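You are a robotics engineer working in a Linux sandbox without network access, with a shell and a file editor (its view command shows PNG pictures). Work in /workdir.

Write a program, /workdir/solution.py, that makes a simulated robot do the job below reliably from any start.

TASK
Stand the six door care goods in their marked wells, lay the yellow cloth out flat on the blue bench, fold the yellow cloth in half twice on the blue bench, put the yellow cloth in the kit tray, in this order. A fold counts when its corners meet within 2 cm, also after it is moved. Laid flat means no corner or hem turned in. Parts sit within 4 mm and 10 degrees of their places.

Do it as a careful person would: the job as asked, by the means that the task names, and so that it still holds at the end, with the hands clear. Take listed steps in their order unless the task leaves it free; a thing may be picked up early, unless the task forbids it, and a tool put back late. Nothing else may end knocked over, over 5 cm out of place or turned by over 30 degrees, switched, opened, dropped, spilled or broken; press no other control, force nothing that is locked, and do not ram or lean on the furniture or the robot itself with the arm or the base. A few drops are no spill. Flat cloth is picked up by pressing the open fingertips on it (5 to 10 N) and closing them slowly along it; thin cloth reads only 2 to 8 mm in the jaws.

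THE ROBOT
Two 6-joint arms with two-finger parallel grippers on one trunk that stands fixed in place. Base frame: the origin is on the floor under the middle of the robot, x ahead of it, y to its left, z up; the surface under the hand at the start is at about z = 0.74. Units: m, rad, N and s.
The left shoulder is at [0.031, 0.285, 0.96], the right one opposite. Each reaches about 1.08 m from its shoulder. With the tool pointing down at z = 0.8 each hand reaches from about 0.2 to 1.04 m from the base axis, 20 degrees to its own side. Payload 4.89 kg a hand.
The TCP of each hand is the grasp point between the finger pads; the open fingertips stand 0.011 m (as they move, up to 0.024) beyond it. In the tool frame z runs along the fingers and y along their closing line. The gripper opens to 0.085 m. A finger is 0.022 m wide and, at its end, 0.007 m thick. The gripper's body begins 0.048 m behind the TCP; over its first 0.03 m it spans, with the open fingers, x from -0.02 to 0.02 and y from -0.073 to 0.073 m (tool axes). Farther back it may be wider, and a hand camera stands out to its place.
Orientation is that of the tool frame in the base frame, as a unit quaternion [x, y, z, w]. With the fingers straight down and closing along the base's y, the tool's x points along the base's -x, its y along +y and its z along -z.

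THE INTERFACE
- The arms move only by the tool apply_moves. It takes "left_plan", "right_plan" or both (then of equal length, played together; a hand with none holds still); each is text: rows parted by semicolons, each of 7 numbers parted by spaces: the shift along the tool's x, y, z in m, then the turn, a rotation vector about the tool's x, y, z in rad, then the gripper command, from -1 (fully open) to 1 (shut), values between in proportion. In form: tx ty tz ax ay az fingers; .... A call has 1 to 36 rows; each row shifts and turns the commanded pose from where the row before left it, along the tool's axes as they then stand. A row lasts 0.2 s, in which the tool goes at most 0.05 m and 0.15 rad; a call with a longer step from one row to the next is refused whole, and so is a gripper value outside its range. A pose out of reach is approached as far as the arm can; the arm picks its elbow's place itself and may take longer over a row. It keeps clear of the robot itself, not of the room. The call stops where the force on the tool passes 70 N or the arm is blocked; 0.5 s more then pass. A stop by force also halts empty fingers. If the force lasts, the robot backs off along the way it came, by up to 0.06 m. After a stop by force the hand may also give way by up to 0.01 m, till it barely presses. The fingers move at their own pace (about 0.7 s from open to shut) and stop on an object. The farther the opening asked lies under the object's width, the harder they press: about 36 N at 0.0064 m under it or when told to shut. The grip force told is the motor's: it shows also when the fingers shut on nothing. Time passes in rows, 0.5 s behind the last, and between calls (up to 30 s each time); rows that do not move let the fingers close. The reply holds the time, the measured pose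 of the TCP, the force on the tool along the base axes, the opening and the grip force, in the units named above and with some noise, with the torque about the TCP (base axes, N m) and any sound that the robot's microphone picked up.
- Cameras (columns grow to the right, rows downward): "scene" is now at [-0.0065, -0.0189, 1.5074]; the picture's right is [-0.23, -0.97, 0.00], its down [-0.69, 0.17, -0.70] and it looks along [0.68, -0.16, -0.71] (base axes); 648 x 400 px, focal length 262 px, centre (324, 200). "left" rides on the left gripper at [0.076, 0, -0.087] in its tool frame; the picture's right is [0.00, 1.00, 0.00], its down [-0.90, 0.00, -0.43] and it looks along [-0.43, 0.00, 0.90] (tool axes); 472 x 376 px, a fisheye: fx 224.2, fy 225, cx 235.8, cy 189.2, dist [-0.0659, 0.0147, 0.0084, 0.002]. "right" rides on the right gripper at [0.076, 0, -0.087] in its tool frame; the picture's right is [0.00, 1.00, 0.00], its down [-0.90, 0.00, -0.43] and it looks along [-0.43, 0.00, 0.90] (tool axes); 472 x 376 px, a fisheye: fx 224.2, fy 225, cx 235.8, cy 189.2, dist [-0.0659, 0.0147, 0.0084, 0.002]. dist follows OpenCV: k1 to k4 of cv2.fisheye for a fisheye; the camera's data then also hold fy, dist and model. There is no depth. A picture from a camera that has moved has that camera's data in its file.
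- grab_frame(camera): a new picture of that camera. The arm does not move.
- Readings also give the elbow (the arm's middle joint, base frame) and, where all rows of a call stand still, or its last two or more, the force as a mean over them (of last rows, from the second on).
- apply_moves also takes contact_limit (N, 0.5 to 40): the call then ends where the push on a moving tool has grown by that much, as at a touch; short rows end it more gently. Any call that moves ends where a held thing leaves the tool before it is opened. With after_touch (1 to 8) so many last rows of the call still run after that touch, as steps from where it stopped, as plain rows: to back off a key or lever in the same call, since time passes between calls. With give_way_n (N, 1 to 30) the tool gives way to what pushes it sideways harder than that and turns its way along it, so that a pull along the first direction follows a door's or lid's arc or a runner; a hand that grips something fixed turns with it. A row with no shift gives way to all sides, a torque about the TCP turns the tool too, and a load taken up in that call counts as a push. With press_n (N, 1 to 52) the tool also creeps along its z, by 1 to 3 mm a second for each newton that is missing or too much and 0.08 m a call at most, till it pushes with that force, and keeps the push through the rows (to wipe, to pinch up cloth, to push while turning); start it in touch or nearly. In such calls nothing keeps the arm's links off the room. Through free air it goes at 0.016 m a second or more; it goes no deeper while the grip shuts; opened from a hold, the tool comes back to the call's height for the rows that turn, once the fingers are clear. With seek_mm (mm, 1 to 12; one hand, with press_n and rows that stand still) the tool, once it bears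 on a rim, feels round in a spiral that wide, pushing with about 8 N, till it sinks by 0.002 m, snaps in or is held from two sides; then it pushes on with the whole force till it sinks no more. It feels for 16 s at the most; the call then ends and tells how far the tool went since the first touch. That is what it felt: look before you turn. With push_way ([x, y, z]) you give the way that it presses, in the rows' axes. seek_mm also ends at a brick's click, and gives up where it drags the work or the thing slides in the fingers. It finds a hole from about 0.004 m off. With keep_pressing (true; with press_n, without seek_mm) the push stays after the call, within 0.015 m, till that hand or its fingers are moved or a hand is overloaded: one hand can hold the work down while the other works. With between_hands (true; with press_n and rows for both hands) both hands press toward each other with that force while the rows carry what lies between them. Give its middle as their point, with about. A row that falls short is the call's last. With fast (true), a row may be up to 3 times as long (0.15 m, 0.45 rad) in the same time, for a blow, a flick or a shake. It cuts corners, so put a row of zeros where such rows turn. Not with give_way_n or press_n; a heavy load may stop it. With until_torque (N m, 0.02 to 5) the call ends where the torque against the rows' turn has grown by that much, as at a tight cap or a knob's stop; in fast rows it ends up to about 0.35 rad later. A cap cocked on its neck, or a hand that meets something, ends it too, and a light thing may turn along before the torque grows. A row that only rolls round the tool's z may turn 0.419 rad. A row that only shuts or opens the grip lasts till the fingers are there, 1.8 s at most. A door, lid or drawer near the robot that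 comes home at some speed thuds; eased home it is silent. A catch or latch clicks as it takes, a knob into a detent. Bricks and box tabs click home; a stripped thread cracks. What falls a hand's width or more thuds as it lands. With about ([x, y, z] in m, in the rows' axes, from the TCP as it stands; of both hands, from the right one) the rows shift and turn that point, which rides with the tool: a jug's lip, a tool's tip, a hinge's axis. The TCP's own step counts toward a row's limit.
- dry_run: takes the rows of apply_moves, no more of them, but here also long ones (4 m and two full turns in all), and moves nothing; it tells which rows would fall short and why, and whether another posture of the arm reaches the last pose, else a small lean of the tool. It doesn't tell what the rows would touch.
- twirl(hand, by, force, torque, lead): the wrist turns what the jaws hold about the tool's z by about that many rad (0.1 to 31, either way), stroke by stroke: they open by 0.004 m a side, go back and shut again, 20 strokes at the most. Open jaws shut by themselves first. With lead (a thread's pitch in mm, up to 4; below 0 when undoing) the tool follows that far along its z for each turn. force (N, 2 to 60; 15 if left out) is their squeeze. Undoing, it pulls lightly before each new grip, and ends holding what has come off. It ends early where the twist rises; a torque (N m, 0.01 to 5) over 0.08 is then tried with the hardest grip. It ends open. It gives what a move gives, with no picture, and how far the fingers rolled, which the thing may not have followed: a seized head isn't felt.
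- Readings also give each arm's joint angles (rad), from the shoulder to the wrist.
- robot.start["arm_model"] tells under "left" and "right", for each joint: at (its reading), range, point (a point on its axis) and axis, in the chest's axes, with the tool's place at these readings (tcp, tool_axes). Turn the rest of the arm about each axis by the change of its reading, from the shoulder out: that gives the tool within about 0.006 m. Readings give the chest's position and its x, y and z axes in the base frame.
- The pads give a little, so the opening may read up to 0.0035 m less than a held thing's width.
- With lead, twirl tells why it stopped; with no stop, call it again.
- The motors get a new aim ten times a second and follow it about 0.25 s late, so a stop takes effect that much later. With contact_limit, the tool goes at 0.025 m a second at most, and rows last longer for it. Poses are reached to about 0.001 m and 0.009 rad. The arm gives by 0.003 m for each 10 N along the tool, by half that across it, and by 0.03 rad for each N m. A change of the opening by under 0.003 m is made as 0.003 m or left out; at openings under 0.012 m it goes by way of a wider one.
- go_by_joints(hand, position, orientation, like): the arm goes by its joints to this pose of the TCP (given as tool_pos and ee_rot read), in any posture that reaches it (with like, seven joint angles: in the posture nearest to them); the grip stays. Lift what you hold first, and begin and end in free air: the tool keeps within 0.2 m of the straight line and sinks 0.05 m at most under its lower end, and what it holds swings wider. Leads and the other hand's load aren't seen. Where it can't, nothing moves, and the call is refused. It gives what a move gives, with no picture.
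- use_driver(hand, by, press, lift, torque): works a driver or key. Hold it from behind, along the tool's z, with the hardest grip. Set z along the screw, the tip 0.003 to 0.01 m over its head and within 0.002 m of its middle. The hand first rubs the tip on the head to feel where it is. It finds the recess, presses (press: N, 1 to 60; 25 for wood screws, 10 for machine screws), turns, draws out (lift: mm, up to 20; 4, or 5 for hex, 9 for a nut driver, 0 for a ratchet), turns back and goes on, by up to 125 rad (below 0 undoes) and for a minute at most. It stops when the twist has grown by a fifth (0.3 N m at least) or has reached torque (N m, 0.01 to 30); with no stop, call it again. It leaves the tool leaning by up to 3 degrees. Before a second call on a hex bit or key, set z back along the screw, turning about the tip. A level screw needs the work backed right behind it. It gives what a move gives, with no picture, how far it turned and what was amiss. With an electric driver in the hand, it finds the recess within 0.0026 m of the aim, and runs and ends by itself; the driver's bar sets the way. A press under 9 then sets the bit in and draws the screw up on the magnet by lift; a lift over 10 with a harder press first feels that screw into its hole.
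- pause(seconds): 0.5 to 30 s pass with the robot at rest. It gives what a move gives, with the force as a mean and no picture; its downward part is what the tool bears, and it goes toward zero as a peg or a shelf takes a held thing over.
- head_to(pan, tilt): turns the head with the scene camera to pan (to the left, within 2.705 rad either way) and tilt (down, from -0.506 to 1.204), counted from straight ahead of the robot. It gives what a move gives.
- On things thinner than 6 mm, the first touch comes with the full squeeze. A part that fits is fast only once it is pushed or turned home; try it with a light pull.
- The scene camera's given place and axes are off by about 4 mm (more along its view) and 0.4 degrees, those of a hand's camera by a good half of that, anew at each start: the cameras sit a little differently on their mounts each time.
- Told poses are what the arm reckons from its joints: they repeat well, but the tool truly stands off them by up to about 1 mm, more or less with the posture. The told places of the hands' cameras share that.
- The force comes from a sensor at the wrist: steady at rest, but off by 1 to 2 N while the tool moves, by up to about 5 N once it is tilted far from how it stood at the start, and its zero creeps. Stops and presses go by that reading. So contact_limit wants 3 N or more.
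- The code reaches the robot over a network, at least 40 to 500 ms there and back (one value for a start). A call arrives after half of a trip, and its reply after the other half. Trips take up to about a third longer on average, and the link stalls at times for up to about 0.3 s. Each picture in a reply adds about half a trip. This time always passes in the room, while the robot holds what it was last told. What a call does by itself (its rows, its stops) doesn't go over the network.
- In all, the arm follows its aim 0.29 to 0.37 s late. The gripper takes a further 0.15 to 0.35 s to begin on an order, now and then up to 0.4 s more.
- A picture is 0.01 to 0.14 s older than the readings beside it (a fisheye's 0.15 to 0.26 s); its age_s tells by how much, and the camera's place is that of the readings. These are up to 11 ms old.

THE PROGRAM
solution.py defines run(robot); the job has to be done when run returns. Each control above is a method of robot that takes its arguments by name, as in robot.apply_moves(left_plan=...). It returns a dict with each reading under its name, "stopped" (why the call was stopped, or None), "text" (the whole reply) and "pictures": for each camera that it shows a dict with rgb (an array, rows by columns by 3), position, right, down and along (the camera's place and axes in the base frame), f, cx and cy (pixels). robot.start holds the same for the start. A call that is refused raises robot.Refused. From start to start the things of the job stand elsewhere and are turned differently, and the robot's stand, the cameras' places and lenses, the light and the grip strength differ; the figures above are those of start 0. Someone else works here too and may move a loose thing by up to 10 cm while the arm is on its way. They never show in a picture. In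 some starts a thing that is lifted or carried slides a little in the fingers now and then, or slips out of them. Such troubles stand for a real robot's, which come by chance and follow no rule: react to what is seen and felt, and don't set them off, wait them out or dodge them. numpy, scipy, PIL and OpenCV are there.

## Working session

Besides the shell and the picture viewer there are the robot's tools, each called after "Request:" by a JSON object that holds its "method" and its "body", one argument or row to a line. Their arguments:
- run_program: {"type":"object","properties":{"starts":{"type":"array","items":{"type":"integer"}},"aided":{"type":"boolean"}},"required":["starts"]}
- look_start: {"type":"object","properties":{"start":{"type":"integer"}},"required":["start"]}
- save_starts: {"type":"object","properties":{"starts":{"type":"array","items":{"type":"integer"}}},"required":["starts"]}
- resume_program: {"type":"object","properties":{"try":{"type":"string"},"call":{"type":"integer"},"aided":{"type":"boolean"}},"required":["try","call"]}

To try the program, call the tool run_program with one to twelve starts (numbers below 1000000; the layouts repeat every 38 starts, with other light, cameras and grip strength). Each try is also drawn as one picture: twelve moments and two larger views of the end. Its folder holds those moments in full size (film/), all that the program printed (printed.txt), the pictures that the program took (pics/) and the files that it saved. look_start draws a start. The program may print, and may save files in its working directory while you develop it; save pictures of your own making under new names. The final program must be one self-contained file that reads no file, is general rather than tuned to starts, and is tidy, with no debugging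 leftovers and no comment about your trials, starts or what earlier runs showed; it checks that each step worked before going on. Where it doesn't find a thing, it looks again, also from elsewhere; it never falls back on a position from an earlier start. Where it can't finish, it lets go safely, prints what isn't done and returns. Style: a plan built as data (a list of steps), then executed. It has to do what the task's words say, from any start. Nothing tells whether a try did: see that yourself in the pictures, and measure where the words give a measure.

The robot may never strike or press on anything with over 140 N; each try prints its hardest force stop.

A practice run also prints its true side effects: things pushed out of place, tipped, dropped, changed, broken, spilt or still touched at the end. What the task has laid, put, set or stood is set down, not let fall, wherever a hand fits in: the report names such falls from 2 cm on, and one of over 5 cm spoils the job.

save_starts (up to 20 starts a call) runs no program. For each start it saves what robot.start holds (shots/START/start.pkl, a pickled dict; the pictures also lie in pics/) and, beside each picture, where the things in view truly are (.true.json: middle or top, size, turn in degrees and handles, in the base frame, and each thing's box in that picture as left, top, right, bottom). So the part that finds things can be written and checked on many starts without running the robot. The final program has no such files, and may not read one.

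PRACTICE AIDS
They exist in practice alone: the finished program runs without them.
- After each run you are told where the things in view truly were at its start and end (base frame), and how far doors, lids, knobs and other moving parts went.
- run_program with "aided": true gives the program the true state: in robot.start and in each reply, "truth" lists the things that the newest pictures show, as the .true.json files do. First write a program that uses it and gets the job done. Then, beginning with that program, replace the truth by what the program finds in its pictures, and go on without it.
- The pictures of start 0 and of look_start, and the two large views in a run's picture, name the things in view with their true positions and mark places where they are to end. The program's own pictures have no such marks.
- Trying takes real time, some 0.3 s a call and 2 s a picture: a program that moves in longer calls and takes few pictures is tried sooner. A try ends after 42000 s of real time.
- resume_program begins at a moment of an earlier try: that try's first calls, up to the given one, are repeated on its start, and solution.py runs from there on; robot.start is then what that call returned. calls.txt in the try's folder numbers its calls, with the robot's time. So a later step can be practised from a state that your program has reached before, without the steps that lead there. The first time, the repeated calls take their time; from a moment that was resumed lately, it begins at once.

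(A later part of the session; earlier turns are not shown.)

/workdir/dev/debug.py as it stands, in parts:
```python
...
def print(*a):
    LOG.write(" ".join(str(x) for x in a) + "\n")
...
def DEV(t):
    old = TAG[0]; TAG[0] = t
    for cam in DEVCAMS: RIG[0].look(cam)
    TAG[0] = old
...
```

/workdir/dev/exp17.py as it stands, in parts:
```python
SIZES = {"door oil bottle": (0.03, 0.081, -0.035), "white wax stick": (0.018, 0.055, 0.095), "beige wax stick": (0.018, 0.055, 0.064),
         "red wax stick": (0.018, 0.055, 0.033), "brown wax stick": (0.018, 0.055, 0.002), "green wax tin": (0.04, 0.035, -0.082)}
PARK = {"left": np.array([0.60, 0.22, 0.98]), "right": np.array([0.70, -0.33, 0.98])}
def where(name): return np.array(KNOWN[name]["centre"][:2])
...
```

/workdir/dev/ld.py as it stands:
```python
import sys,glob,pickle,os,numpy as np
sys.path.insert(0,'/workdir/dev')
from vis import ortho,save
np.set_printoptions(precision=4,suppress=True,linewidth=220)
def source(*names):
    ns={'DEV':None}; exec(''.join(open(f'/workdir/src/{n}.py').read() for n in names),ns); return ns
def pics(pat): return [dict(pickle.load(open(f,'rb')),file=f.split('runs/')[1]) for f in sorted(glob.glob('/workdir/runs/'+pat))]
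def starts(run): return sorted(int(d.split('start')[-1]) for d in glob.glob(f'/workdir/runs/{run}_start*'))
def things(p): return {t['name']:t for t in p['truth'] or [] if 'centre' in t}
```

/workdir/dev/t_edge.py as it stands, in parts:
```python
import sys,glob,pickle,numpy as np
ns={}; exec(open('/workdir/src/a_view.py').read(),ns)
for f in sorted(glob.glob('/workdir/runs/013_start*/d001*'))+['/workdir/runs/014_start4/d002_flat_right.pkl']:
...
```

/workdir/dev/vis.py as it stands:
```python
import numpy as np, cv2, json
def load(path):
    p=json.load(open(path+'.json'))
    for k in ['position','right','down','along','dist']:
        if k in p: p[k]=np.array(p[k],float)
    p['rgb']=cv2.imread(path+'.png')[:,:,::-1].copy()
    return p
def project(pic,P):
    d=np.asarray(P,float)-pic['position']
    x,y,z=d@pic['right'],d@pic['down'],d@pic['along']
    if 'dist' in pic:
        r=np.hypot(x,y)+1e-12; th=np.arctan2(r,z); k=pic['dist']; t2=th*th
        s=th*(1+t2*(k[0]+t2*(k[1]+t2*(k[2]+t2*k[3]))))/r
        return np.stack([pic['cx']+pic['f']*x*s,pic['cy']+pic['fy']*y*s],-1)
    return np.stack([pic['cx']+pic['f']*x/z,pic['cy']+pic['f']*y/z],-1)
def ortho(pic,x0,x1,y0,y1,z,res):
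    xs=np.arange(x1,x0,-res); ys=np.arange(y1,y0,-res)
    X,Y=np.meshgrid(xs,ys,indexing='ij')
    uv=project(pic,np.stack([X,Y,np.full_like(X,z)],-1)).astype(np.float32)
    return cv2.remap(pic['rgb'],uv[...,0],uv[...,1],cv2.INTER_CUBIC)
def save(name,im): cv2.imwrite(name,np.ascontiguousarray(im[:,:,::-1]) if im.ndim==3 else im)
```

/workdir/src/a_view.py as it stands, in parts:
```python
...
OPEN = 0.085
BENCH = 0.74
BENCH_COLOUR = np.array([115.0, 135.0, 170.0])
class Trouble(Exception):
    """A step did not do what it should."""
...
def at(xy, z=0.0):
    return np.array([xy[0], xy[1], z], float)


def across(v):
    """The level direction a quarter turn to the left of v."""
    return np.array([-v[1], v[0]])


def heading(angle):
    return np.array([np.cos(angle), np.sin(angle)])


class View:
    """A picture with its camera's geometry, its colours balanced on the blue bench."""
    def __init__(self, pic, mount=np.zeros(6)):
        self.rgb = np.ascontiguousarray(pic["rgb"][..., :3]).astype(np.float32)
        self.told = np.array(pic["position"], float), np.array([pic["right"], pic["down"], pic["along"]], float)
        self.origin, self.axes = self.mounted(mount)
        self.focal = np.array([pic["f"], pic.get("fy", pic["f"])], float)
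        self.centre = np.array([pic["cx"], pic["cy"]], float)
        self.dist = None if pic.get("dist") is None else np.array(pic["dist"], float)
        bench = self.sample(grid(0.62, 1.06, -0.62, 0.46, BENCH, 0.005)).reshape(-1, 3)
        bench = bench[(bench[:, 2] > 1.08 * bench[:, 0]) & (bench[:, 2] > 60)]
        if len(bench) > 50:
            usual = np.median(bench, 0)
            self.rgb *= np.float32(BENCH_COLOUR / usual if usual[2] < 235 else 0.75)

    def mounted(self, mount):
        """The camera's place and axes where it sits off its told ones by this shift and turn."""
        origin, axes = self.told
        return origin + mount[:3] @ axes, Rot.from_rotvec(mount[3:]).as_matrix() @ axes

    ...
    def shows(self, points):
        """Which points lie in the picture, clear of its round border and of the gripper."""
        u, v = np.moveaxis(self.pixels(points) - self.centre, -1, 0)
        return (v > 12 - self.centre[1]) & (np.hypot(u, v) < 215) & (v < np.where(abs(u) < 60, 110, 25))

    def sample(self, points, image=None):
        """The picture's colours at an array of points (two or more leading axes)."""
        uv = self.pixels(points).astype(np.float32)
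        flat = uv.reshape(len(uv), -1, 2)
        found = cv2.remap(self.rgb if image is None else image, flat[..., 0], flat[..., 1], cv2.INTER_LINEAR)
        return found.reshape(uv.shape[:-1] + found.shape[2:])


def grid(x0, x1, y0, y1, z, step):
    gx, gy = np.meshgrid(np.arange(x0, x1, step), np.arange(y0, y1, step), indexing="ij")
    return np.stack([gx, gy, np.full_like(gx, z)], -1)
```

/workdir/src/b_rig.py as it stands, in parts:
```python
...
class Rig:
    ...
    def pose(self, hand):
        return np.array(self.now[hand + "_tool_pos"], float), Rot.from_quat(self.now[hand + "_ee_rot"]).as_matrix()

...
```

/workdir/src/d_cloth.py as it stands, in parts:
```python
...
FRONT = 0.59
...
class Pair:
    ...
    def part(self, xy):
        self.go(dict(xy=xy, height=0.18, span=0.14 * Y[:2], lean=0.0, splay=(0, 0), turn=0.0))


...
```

```bash
cd /workdir; python - <<'E'
s=open('src/a_view.py').read()
old=s[s.index("        bench = self.sample(grid(0.62"):s.index("    def mounted")]
new='''        bench = self.sample(grid(0.62, 1.06, -0.62, 0.46, BENCH, 0.005)).reshape(-1, 3)
        bench = bench[(bench[:, 2] > 1.08 * bench[:, 0]) & (bench[:, 2] > 60)]
        if len(bench) > 50:
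            usual, glare = np.median(bench, 0), np.clip((self.rgb - 225) / 30, 0, 1)
            self.rgb *= np.float32(BENCH_COLOUR / usual if usual[2] < 245 else 0.75)
            self.rgb += glare * (self.rgb.max(-1, keepdims=True) - self.rgb)

'''
open('src/a_view.py','w').write(s.replace(old,new))
E
cat > src/c_find.py <<'E'


COLOURS = {"white": (175, 175, 176), "beige": (165, 135, 92), "red": (135, 55, 50), "brown": (75, 54, 48), "black": (48, 48, 50),
           "orange": (160, 92, 38), "green": (42, 72, 64), "blue": (110, 128, 161), "yellow": (200, 175, 55)}
WAXES = ("white", "beige", "red", "brown")


@dataclass(frozen=True)
class Good:
    name: str
    colours: tuple
    radius: float
    height: float
    body: float         # the height of its part with the full radius
    grip: float         # the height at which the fingertips take it
    cap: float = 0.0    # the radius of the cap or label on its top


STICKS = [Good(colour + " wax stick", WAXES, 0.009, 0.055, 0.055, 0.028) for colour in WAXES]
BOTTLE = Good("door oil bottle", ("orange",), 0.015, 0.081, 0.051, 0.032, 0.009)
TIN = Good("green wax tin", ("green",), 0.02, 0.035, 0.035, 0.02, 0.0175)


def colour_gaps(rgb):
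    """How far each colour is from each of the named ones; lightness counts little."""
    logs = np.log(rgb + 8)[..., None, :] - np.log(np.float32([*COLOURS.values()]) + 8)
    return np.linalg.norm(logs - 0.88 * logs.mean(-1, keepdims=True), axis=-1)


def sticks_by_colour(colours):
    """For four colours, the stick that each belongs to."""
    return [STICKS[k] for k in optimize.linear_sum_assignment(colour_gaps(np.array(colours))[:, :4] ** 2)[1]]


def is_yellow(rgb):
    r, g, b = np.moveaxis(rgb, -1, 0)
    return (2 * g - r - b > 0.17 * g + 4) & (r > 1.25 * b) & (b < 0.72 * g)


def ring(angles):
    return np.stack([np.cos(angles), np.sin(angles), np.zeros_like(angles)], -1)


def near(xy, radius, step, z):
    return grid(xy[0] - radius, xy[0] + radius, xy[1] - radius, xy[1] + radius, z, step)


def standing_outline(good, feet, eye):
    """Points on the edges that a good shows to the eye when it stands at these feet, and their outward directions."""
    toward = (eye - feet)[:, None, :]
    facing = np.arctan2(toward[..., 1], toward[..., 0])
    graze = np.arccos(np.minimum(1, good.radius / (np.hypot(toward[..., 0], toward[..., 1]) + 1e-9)))
    spread, rise = np.linspace(-1, 1, 7), np.linspace(0.15, 0.85, 5) * good.body
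    parts = [(facing + graze * spread, good.radius, 0 * spread), (facing + graze + 0 * rise, good.radius, rise),
             (facing - graze + 0 * rise, good.radius, rise),
             (facing + np.pi + (np.pi - graze) * spread, good.radius, good.body + 0 * spread)]
    if good.cap:
        around = np.arange(12) * np.pi / 6
        parts.append((facing + around, good.cap, good.height + 0 * around))
    points = [feet[:, None] + ring(angles) * radius + Z * heights[:, None] for angles, radius, heights in parts]
    return np.concatenate(points, 1), ring(np.concatenate([part[0] for part in parts], 1))


def edge_score(view, points, outward):
    """From 0 to 1 for each row of outline points: how clear an edge runs there."""
    inner, outer = (np.log(view.sample(points + depth * outward) + 8) for depth in (-0.002, 0.002))
    return np.minimum(np.linalg.norm(inner - outer, axis=-1) / 0.25, 1).mean(1) ** 2


def best_shift(view, points, outward):
    """The level shift that lays a round outline on the edges next to it."""
    depths = np.linspace(-0.0022, 0.0022, 23)
    profiles = np.sqrt(view.sample(points[:, None] + depths[:, None] * outward[:, None]))
    slopes = np.linalg.norm(np.gradient(profiles, axis=1), axis=-1) + 1e-6
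    offsets = slopes ** 4 @ depths / np.sum(slopes ** 4, 1)
    weights = strength = np.minimum(slopes.max(1) / np.median(slopes.max(1)), 1)
    for _ in range(6):
        shift = np.linalg.lstsq((outward + Z) * weights[:, None], offsets * weights, rcond=None)[0]
        weights = strength / np.hypot(1, ((outward + Z) @ shift - offsets) / 0.0003)
    return at(shift)


def locate(views, good, feet, others):
    """The one of this grid of feet, clear of the other goods, at which two views agree best that the good stands."""
    scores = np.zeros((len(views), *feet.shape[:2]))
    free = np.all([np.linalg.norm(feet - other, axis=-1) > 0.028 for other in others] + [feet[..., 0] > FRONT], 0)
    for view, score in zip(views, scores):
        zone = np.float32(np.isin(colour_gaps(view.rgb).argmin(-1), [list(COLOURS).index(c) for c in good.colours]))
        middles = feet + good.body / 2 * Z
        likely = free & view.shows(middles) & (view.sample(middles, cv2.dilate(zone, np.ones((41, 41) if good.cap else (3, 3)))) > 0)
        if likely.any():
            points, outward = standing_outline(good, feet[likely], view.origin)
            share = view.sample(points[:, :24] - 0.003 * outward[:, :24], zone).mean(1)
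            score[likely] = edge_score(view, points, outward) * np.minimum(share / (0.25 if good.cap else 0.7), 1)
    agreed = np.sort(ndimage.maximum_filter(scores, (1, 3, 3)), 0)[-2] + 0.1 * scores.mean(0)
    if DEV: locate.score = agreed.max()
    if agreed.max() < 0.35:
        raise Trouble(f"the {good.name} is not in view")
    return feet.reshape(-1, 3)[np.argmax(agreed)]


def pinpoint(view, good, guess):
    """The exact foot of the good that stands near this place, or None."""
    feet = near(guess, 0.009, 0.001, guess[2]).reshape(-1, 3)
    foot = feet[np.argmax(edge_score(view, *standing_outline(good, feet, view.origin)))]
    for _ in range(4):
        (points,), (outward,) = standing_outline(good, foot[None], view.origin)
        first = 24 * (good.cap > 0.8 * good.radius)
        foot = foot + best_shift(view, points[first:], outward[first:])
    score = edge_score(view, *standing_outline(good, foot[None], view.origin))[0]
    if DEV: pinpoint.score = score
    return foot if score > 0.45 and view.shows(foot + good.body / 2 * Z) else None


def stick_colour(views, foot):
    axis = foot + np.linspace(0.005, 0.05, 9)[:, None] * Z
    return np.median(np.concatenate([view.sample(axis[None])[0][view.shows(axis)] for view in views]), 0)


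class Tray:
    """The kit tray as one view shows it. Its own x runs from the bay to the row of wells."""
    HALF = np.array([0.135, 0.113])
    FLOOR, BLOCK, RIM = BENCH + 0.006, BENCH + 0.022, BENCH + 0.03
    BAY = (-0.033, 0.0)
    WELLS = [(0.105, y) for y in (0.095, 0.064, 0.033, 0.002, -0.035, -0.082)]

    def __init__(self, view):
        plane = grid(0.61, 1.07, -0.70, 0.15, self.RIM - 0.004, 0.002)
        rgb = view.sample(plane)
        wood = ndimage.binary_closing((rgb[..., 0] > 1.05 * rgb[..., 2]) & ~is_yellow(rgb), iterations=2)
        labels, count = ndimage.label(ndimage.binary_opening(ndimage.binary_fill_holes(wood), iterations=6))
        for label in range(1, count + 1):
            middle, sides, degrees = cv2.minAreaRect(np.float32(plane[labels == label][:, :2]))
            if np.allclose(sorted(sides, reverse=True), 2 * self.HALF, atol=0.015):
                self.middle, self.turn = np.array(middle), np.radians((degrees + 90 * (sides[0] < sides[1]) + 90) % 180 - 90)
                return
        raise Trouble("the tray is not in view")

    def point(self, x, y, z=0.0):
        return at(self.middle + x * heading(self.turn) + y * across(heading(self.turn)), z)

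    def ground(self, points):
        """These points, put on the bench, the tray's floor or its block of wells."""
        x, y = ((points[..., :2] - self.middle) @ way for way in (heading(self.turn), across(heading(self.turn))))
        z = np.where((abs(x) < self.HALF[0]) & (abs(y) < self.HALF[1]), np.where(x > 0.065, self.BLOCK, self.FLOOR), BENCH)
        return np.concatenate([points[..., :2], z[..., None]], -1)


def find_well(view, good, guess):
    """The exact middle of the good's empty well near this place, or None."""
    outward, radius = ring(np.arange(32) * np.pi / 16), good.radius + 0.0006
    middles = near(guess, 0.012, 0.001, Tray.BLOCK).reshape(-1, 1, 3)
    inner, outer = (np.log(view.sample(middles + (radius + depth) * outward).sum(-1) + 24) for depth in (-0.0012, 0.0012))
    scores = np.clip((outer - inner) / 0.2, -1, 1).mean(1)
    middle = middles[np.argmax(scores), 0]
    for _ in range(3):
        middle = middle + best_shift(view, middle + radius * outward, outward)
    if DEV: find_well.score = scores.max()
    return middle if scores.max() > 0.5 and view.shows(middle) else None


def fit_mount(sightings):
    """The shift and turn of a hand's camera with which its views agree best. A sighting is (view, name, point)."""
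    def misses(mount):
        places = {}
        for view, name, point in sightings:
            origin, axes = view.mounted(mount)
            ray = view.axes @ (point - view.origin) @ axes
            places.setdefault(name, []).append(origin + ray * (point[2] - origin[2]) / ray[2])
        gaps = [(np.array(seen) - np.mean(seen, 0))[:, :2].ravel() / 0.0005 for seen in places.values()]
        return np.concatenate([*gaps, mount / np.repeat([0.003, 0.006], 3)])

    return optimize.least_squares(misses, np.zeros(6), loss="soft_l1", x_scale=0.001).x
E
sed -i '/^FRONT = 0.59/d' src/d_cloth.py; sed -i 's/^BENCH = 0.74/BENCH = 0.74\nFRONT = 0.59/' src/a_view.py
cat > /tmp/t9.py <<'E'
import sys,time; sys.path.insert(0,'/workdir/dev')
from ld import *
from multiprocessing import Pool
ns=source('a_view','c_find'); ns['DEV']=1; globals().update(ns)
def one(s):
    T={}; t0=time.time()
    for p in pics(f'021_start{s}/d001*')+pics(f'021_start{s}/d*_cal*left*'): T.update(things(p))
    P=pics(f'021_start{s}/d*_cal[0135]_left*'); V=[View(p) for p in P]
    feet=grid(.6,.89,-.05,.62,BENCH,.0025); found=[]; sc=[]
    for g in [TIN,BOTTLE]+STICKS+STICKS[:1]:
        try: found.append(locate(V,g,feet,found))
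        except Trouble: found.append(np.zeros(3))
        sc.append(locate.score)
    t1=time.time()-t0
    try: G=[TIN,BOTTLE]+sticks_by_colour([stick_colour(V,f) for f in found[2:6]])
    except Exception as e: return f"{s} {np.round(sc,2)} {e}"
    err=[np.linalg.norm(f[:2]-T[g.name]['centre'][:2])*1000 for g,f in zip(G,found)]
    P=pics(f'021_start{s}/d*_cal[0-5]_left*'); V=[View(p) for p in P]
    S=[(v,g.name,c+g.body/2*Z) for v in V for g,f in zip(G,found) if (c:=pinpoint(v,g,f)) is not None]
    m=fit_mount(S); E=np.array([[(np.full(2,np.nan) if (c:=pinpoint(View(p,m),g,f)) is None else c[:2]-T[g.name]['centre'][:2]) for g,f in zip(G,found)] for p in P])*1000
    PR=pics(f'021_start{s}/d*_cal[015]_right*'); tr=[]
    for p in PR:
        try: t=Tray(View(p)); tr.append(f"{np.round((t.middle-T['kit tray']['centre'][:2])*1000)}{np.degrees(t.turn):.1f}")
        except Trouble: tr.append('none')
    pickle.dump(m,open(f'/tmp/ML{s}.pkl','wb'))
    return f"{s} {t1:.1f}s {np.round(sc,2)} err{np.round(err)} n{len(S)} {(m*1000).round(1)} mean{np.nanmean(E,(0,1)).round(1)} sd{np.nanstd(E,0).mean(1).round(1)} "+' '.join(tr)
if __name__=='__main__':
    print(*Pool(2).map(one,starts('021')),sep='\n')
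E
python /tmp/t9.py 2>&1 | grep -v Warn; grep -h "THING.*kit tray" runs/020_start{2,6,9,11}/log.txt | head -20
```

```text
  var = nanvar(a, axis=axis, dtype=dtype, out=out, ddof=ddof,
0 5.9s [1.   1.08 1.1  1.09 1.09 0.98 0.84] err[4. 1. 2. 2. 3. 4.] n34 [-0.1  2.3 -2.7  1.1  0.8  0.8] mean[-0.5  0.5] sd[0.3 0.3 0.2 0.2 0.3 0.3] [-2.  1.]0.0 [-3.  3.]0.0 [-1. -4.]0.0
5 5.8s [1.07 0.83 1.1  1.1  0.99 0.9  0.46] err[2. 4. 1. 2. 2. 3.] n31 [-1.3 -2.   1.3  3.4 -1.2 -3.9] mean[0.1 0.8] sd[0.1 0.5 0.2 0.1 0.2 0.1] [-0. -0.]0.0 [-0.  6.]0.0 [-2. -5.]0.0
15 5.7s [1.05 0.95 1.08 1.04 0.94 0.54 0.39] err[  2.   2.  87.   5. 219. 213.] n31 [ 5.5  1.4  0.  -3.1  0.1  6.3] mean[ -7.3 -69.1] sd[0.3 0.7 0.3 0.3 0.4 4.1] [-4.  1.]0.0 [-1.  3.]0.0 [-1. -0.]0.0
17 5.7s [1.05 0.95 1.1  1.1  1.09 1.01 0.48] err[2. 1. 1. 1. 2. 1.] n33 [ 0.3 -0.5  0.   0.7 -0.4 -4.8] mean[-0.8  0.7] sd[0.4 0.4 0.3 0.2 0.3 0.2] [-4. -2.]0.0 [-0.  4.]0.0 [-4. -0.]0.0
18 10.1s [1.05 0.32 1.07 1.05 0.91 0.85 0.84] err[  3. 745.   5.  85. 279.   2.] n23 [ 0.6  1.  -2.6  2.   2.5 -2.1] mean[-19.7 -76.3] sd[0.3 nan 0.3 0.3 3.5 0.2] [0. 1.]0.0 none [ 0. -1.]0.0
19 6.1s [1.02 0.95 1.1  1.07 1.07 0.92 0.7 ] err[2. 2. 2. 0. 2. 1.] n31 [-0.1  1.1 -1.2 -1.7  3.3  2.3] mean[0.7 1. ] sd[0.2 1.1 0.2 0.3 0.1 0.3] [-3.  1.]0.0 [-1. -0.]0.0 [-1.  1.]0.0
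20 5.9s [1.03 0.97 1.1  1.1  1.1  1.09 0.48] err[2. 2. 3. 2. 3. 2.] n31 [ 0.4 -1.   3.3  4.1  1.   0. ] mean[-1.2 -0. ] sd[0.3 0.7 0.2 0.2 0.2 0.3] [-5. -2.]0.0 [-1. -2.]-0.8 [-2.  2.]0.0
22 5.9s [1.05 0.93 1.09 1.09 1.03 0.8  0.64] err[0. 1. 1. 1. 1. 1.] n32 [-3.  -0.1 -1.1 -0.4 -0.  -0.1] mean[ 0.3 -1.8] sd[0.3 0.3 0.2 0.4 0.1 0.2] [-1. -4.]0.0 [2. 1.]0.0 [-4. -4.]0.0
24 6.2s [1.02 1.06 1.09 1.09 1.08 1.08 0.65] err[3. 1. 1. 0. 4. 3.] n31 [-1.9  1.8 -0.4  3.9 -4.2  3.1] mean[-0.1  0.4] sd[0.2 0.3 0.2 0.2 0.2 0.1] [-1.  2.]0.0 [-3.  2.]0.0 [-2. -0.]0.0
28 5.4s [1.08 1.06 1.09 1.09 1.08 0.58 0.53] err[  2.   4.   2. 303.   2. 213.] n34 [-1.9 -2.9  2.   1.1 -9.4 -0.1] mean[-12.  -69.6] sd[0.3 1.9 0.2 0.2 0.2 3.7] [ 2. -2.]-0.6 none [-2. -3.]0.0
30 6.4s [0.92 0.85 1.1  1.09 1.08 1.   0.71] err[3. 4. 1. 0. 1. 3.] n33 [ 0.3  0.7 -2.4  3.5  1.2  0.5] mean[1.1 0.7] sd[0.4 0.5 0.2 0.1 0.3 0.2] [ 2. -0.]0.0 [1. 3.]0.0 [-2. -1.]0.0
33 5.9s [1.03 1.05 1.08 1.07 1.06 1.   0.67] err[2. 3. 4. 3. 5. 3.] n26 [-1.   0.5  0.1  2.3  0.9 -1.6] mean[-0.4 -0.5] sd[0.3 0.2 0.3 0.2 0.2 0.3] [-3. -4.]0.0 [ 2. -1.]0.0 [-4. -1.]0.0
```

```bash
cd /workdir; cat > /tmp/t10.py <<'E'
import sys,time; sys.path.insert(0,'/workdir/dev')
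from ld import *
from multiprocessing import Pool
ns=source('a_view','c_find'); ns['DEV']=1; globals().update(ns)
def one(s):
    T={}; t0=time.time()
    for p in pics(f'021_start{s}/d001*')+pics(f'021_start{s}/d*_cal*left*'): T.update(things(p))
    P=pics(f'021_start{s}/d*_cal[0-5]_left*'); V=[View(p) for p in P]
    feet=grid(.6,.89,-.05,.62,BENCH,.0025); found=[]; out=f"{s}"
    for g in [TIN,BOTTLE]+STICKS+STICKS[:1]:
        try: found.append(locate(V,g,feet,found))
        except Trouble: found.append(np.zeros(3))
        d={n:np.linalg.norm(found[-1][:2]-t['centre'][:2]) for n,t in T.items()}; n=min(d,key=d.get)
        out+=f" {locate.score:.2f}"+(n[:3] if d[n]<.008 else f"!{found[-1][:2].round(2)}{n[:3]}{d[n]*1000:.0f}")
    miss=[(g.name[:3],T[g.name]['centre'][:2],sum(v.shows(np.array(T[g.name]['centre'])) for v in V)) for g in [TIN,BOTTLE]+STICKS if min(np.linalg.norm(f[:2]-T[g.name]['centre'][:2]) for f in found[:6])>.008]
    return out+f" {miss}"
if __name__=='__main__':
    print(*Pool(2).map(one,starts('021')),sep='\n')
E
python /tmp/t10.py 2>&1 | grep -v Warn; python - <<'E'
import sys; sys.path.insert(0,'/workdir/dev')
from ld import *
for s in starts('020'):
    P=[p for p in pics(f'020_start{s}/d*') if 'kit tray' in things(p)]
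    print(s,[(p['file'].split('_')[2],things(p)['kit tray']['centre'][:2],things(p)['kit tray']['yaw']) for p in (P[0],P[-1])] if P else None)
E
```

```text
0 1.05gre 1.06doo 1.10red 1.09bei 1.08bro 0.98whi 0.83![ 0.78 -0.02]yel101 []
5 1.08gre 1.00doo 1.10red 1.10bei 1.09whi 0.88bro 0.46![ 0.8  -0.03]yel46 []
15 1.04gre 0.94doo 1.06bei 1.05whi 1.01bro 0.54![ 0.8  -0.01]yel45 0.43![0.77 0.06]doo32 [('red', [0.837, 0.458], np.int64(1))]
17 1.04gre 0.99doo 1.10red 1.09bro 1.07bei 1.01whi 0.54![ 0.79 -0.01]yel97 []
18 1.05gre 0.53doo 1.07whi 1.05bei 1.05red 0.82bro 0.69![0.78 0.04]yel19 []
19 1.02gre 0.96doo 1.10bei 1.09bro 1.08red 0.90whi 0.69![ 0.77 -0.01]yel97 []
20 1.02gre 0.95doo 1.10bei 1.10red 1.10whi 1.06bro 0.47![0.81 0.05]doo29 []
22 1.06gre 0.97doo 1.07bei 1.07red 1.02whi 0.85bro 0.64![0.77 0.06]red34 []
24 1.02gre 1.06doo 1.08bro 1.08bei 1.07whi 1.06red 0.64![ 0.8  -0.04]yel87 []
28 1.09gre 1.05doo 1.10red 1.09bei 1.09whi 0.70![ 0.81 -0.01]yel79 0.58![0.8  0.02]yel96 [('bro', [0.838, 0.471], np.int64(2))]
30 0.98gre 0.91doo 1.10bei 1.09bro 1.09whi 1.05red 0.70![ 0.83 -0.04]yel36 []
33 1.06gre 1.04doo 1.07bei 1.06whi 1.04red 0.99bro 0.68![0.76 0.  ]yel87 []
1 [('heap', [0.796, -0.427], -89.0), ('gfail', [0.796, -0.427], -89.0)]
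2 [('heap', [0.795, -0.424], -89.0), ('end', [0.795, -0.332], -91.0)]
3 [('heap', [0.795, -0.427], -89.0), ('gfail', [0.795, -0.427], -89.0)]
6 [('heap', [0.795, -0.426], -89.0), ('end', [0.796, -0.331], -91.0)]
7 [('heap', [0.795, -0.426], -89.0), ('end', [0.796, -0.332], -91.0)]
9 [('heap', [0.795, -0.426], -89.0), ('end', [0.795, -0.333], -91.0)]
11 [('heap', [0.796, -0.427], -90.0), ('end', [0.796, -0.332], -91.0)]
13 [('heap', [0.796, -0.426], -89.0), ('end', [0.796, -0.331], -90.0)]
14 [('heap', [0.795, -0.426], -89.0), ('end', [0.795, -0.33], -90.0)]
16 [('heap', [0.795, -0.427], -89.0), ('gfail', [0.795, -0.427], -89.0)]
21 [('heap', [0.795, -0.426], -89.0), ('end', [0.796, -0.333], -91.0)]
27 [('heap', [0.794, -0.426], -89.0), ('end', [0.796, -0.331], -91.0)]
```

```bash
cd /workdir; python - <<'E'
s=open('src/c_find.py').read()
s=s.replace("""            score[likely] = edge_score(view, points, outward) * np.minimum(share / (0.25 if good.cap else 0.7), 1)
""","""            on_cloth = is_yellow(view.sample(points + 0.006 * outward)).mean(1)
            score[likely] = edge_score(view, points, outward) * np.minimum(share / (0.25 if good.cap else 0.7), 1) * (1 - on_cloth)
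""")
open('src/c_find.py','w').write(s)
E
python /tmp/t10.py 2>&1 | grep -v Warn
cat > /tmp/t11.py <<'E'
import sys,time,dataclasses; sys.path.insert(0,'/workdir/dev')
from ld import *
ns=source('a_view','c_find'); ns['DEV']=1; globals().update(ns)
MR=pickle.load(open('/tmp/MR.pkl','rb')); G=STICKS+[BOTTLE,TIN]; full={g:[] for g in G}; empty={g:[] for g in G}; H={g:[] for g in G}
for s in starts('021'):
    ML=pickle.load(open(f'/tmp/ML{s}.pkl','rb')); K={}
    for p in pics(f'021_start{s}/d*'):
        K.update(things(p))
        if 'seated' in p['file']:
            v=View(p,MR[s]); t=K['kit tray']; a=np.radians(t['yaw']+90)
            for g,w in zip(G,Tray.WELLS):
                c=np.array(K[g.name]['centre']); well=at(np.array(t['centre'][:2])+w[0]*heading(a)+w[1]*across(heading(a)),Tray.BLOCK)
                sunk=dataclasses.replace(g,height=g.height-.016,body=g.body-.016)
                if not v.shows(well): continue
                inw=np.linalg.norm((c-well)[:2])<.006
                f=pinpoint(v,sunk,well); (full if inw else empty)[g].append(pinpoint.score)
        if 'hover' in p['file']:
            hand=p['file'].split('_')[-1][:-4]; v=View(p,MR[s] if hand=='right' else ML); tp=np.array(p['now'][hand+'_tool_pos'])
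            for g in G:
                c=at(K[g.name]['centre'],BENCH)
                if np.linalg.norm((c-tp)[:2])<.005:
                    f=pinpoint(v,g,c); H[g].append((s,hand[0],round(float(pinpoint.score),2),None if f is None else ((f-c)[:2]*1000).round(1).tolist()))
for g in G:
    print(g.name,'full',np.round(np.percentile(full[g],[0,20,50]),2) if full[g] else None,len(full[g]),'empty',np.round(np.percentile(empty[g],[50,90,100]),2)); print('    ',H[g])
E
python /tmp/t11.py
```

```text
0 1.05gre 1.06doo 1.10red 1.09bei 1.08bro 0.98whi 0.59![ 0.78 -0.02]yel101 []
5 1.08gre 1.00doo 1.10red 1.10bei 1.09whi 0.88bro 0.37![0.87 0.29]doo50 []
15 1.04gre 0.79doo 1.06bei 1.05whi 1.01bro 0.42![0.78 0.07]doo24 0.30![0. 0.]doo773 [('red', [0.837, 0.458], np.int64(1))]
17 1.04gre 0.99doo 1.10red 1.09bro 1.07bei 1.01whi 0.35![0. 0.]gre702 []
18 1.05gre 0.51![0.72 0.17]doo10 1.07whi 1.05bei 1.05red 0.82bro 0.40![0.72 0.06]yel77 [('doo', [0.724, 0.177], np.int64(6))]
19 1.02gre 0.96doo 1.10bei 1.09bro 1.08red 0.90whi 0.51![ 0.77 -0.01]yel98 []
20 1.02gre 0.72doo 1.10bei 1.10red 1.10whi 1.06bro 0.39![0.81 0.05]doo29 []
22 1.06gre 0.97doo 1.07bei 1.06red 1.02whi 0.85bro 0.48![0.77 0.06]red33 []
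24 1.02gre 1.06doo 1.08bro 1.08bei 1.07whi 1.06red 0.39![0.88 0.24]car99 []
28 1.09gre 1.05doo 1.10red 1.09bei 1.09whi 0.38![ 0.8  -0.01]yel81 0.34![0. 0.]bei726 [('bro', [0.838, 0.471], np.int64(2))]
30 0.98gre 0.91doo 1.10bei 1.09bro 1.09whi 1.05red 0.46![0.77 0.03]yel97 []
33 1.06gre 1.04doo 1.07bei 1.06whi 1.04red 0.99bro 0.45![0.79 0.5 ]bro28 []
white wax stick full [0.89 0.91 0.93] 6 empty [0.33 0.49 0.52]
     [(17, 'l', 0.95, [-1.1, 0.9]), (17, 'r', 0.9, [-0.7, -1.7]), (19, 'l', 0.99, [1.2, 0.8]), (19, 'r', 0.99, [0.5, -0.9]), (22, 'r', 0.96, [-0.2, -2.2]), (24, 'l', 1.0, [-0.1, 0.4]), (24, 'r', 0.98, [-0.7, -0.9])]
beige wax stick full [0.75 0.76 0.81] 4 empty [0.72 0.74 0.76]
     [(15, 'l', 1.0, [0.7, 1.5]), (15, 'r', 1.0, [0.2, 0.2]), (19, 'l', 1.0, [0.8, 0.5]), (19, 'r', 1.0, [-0.2, -1.0]), (24, 'l', 1.0, [-0.9, 0.5]), (24, 'r', 1.0, [-0.8, -0.9]), (28, 'l', 1.0, [0.8, -1.5]), (28, 'r', 1.0, [2.0, -2.3])]
red wax stick full [0.79 0.87 1.  ] 3 empty [0.75 0.84 0.88]
     [(5, 'l', 1.0, [0.2, 0.7]), (17, 'l', 1.0, [-0.2, 0.9]), (17, 'r', 1.0, [-1.6, -0.8]), (24, 'l', 1.0, [0.1, -0.1]), (24, 'r', 1.0, [-0.6, -1.0]), (28, 'l', 1.0, [0.9, -1.0]), (28, 'r', 1.0, [1.2, -1.7]), (33, 'l', 1.0, [-0.7, -0.6]), (33, 'r', 1.0, [-0.3, -2.2])]
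brown wax stick full [0.95 0.96 0.97] 3 empty [0.75 0.8  0.81]
     [(24, 'l', 1.0, [0.3, 0.2]), (24, 'r', 1.0, [0.1, -0.3])]
door oil bottle full [0.79 0.84 0.84] 6 empty [0.67 0.72 0.72]
     [(15, 'r', 0.88, [-0.1, 0.2]), (18, 'l', 0.84, [-1.3, -1.4]), (18, 'r', 0.86, [0.7, -2.6]), (24, 'l', 0.92, [-0.2, 1.2]), (24, 'r', 0.87, [-0.4, -1.3]), (33, 'l', 0.86, [-0.7, -0.4]), (33, 'r', 0.81, [-0.4, -1.7])]
green wax tin full [0.96 0.99 1.  ] 10 empty [1. 1. 1.]
     [(0, 'r', 1.0, [-0.6, -0.4]), (17, 'r', 1.0, [-1.5, -0.9]), (19, 'l', 0.97, [1.3, 1.7]), (19, 'r', 1.0, [0.6, 0.5]), (20, 'r', 0.95, [-0.5, -0.9]), (24, 'r', 1.0, [-0.5, 0.2]), (28, 'l', 1.0, [1.9, -0.3]), (28, 'r', 1.0, [1.3, -2.0]), (30, 'l', 0.92, [1.5, -0.1]), (30, 'r', 1.0, [0.6, 0.3]), (33, 'l', 0.97, [-0.2, -0.3]), (33, 'r', 0.96, [0.7, -2.0])]
```

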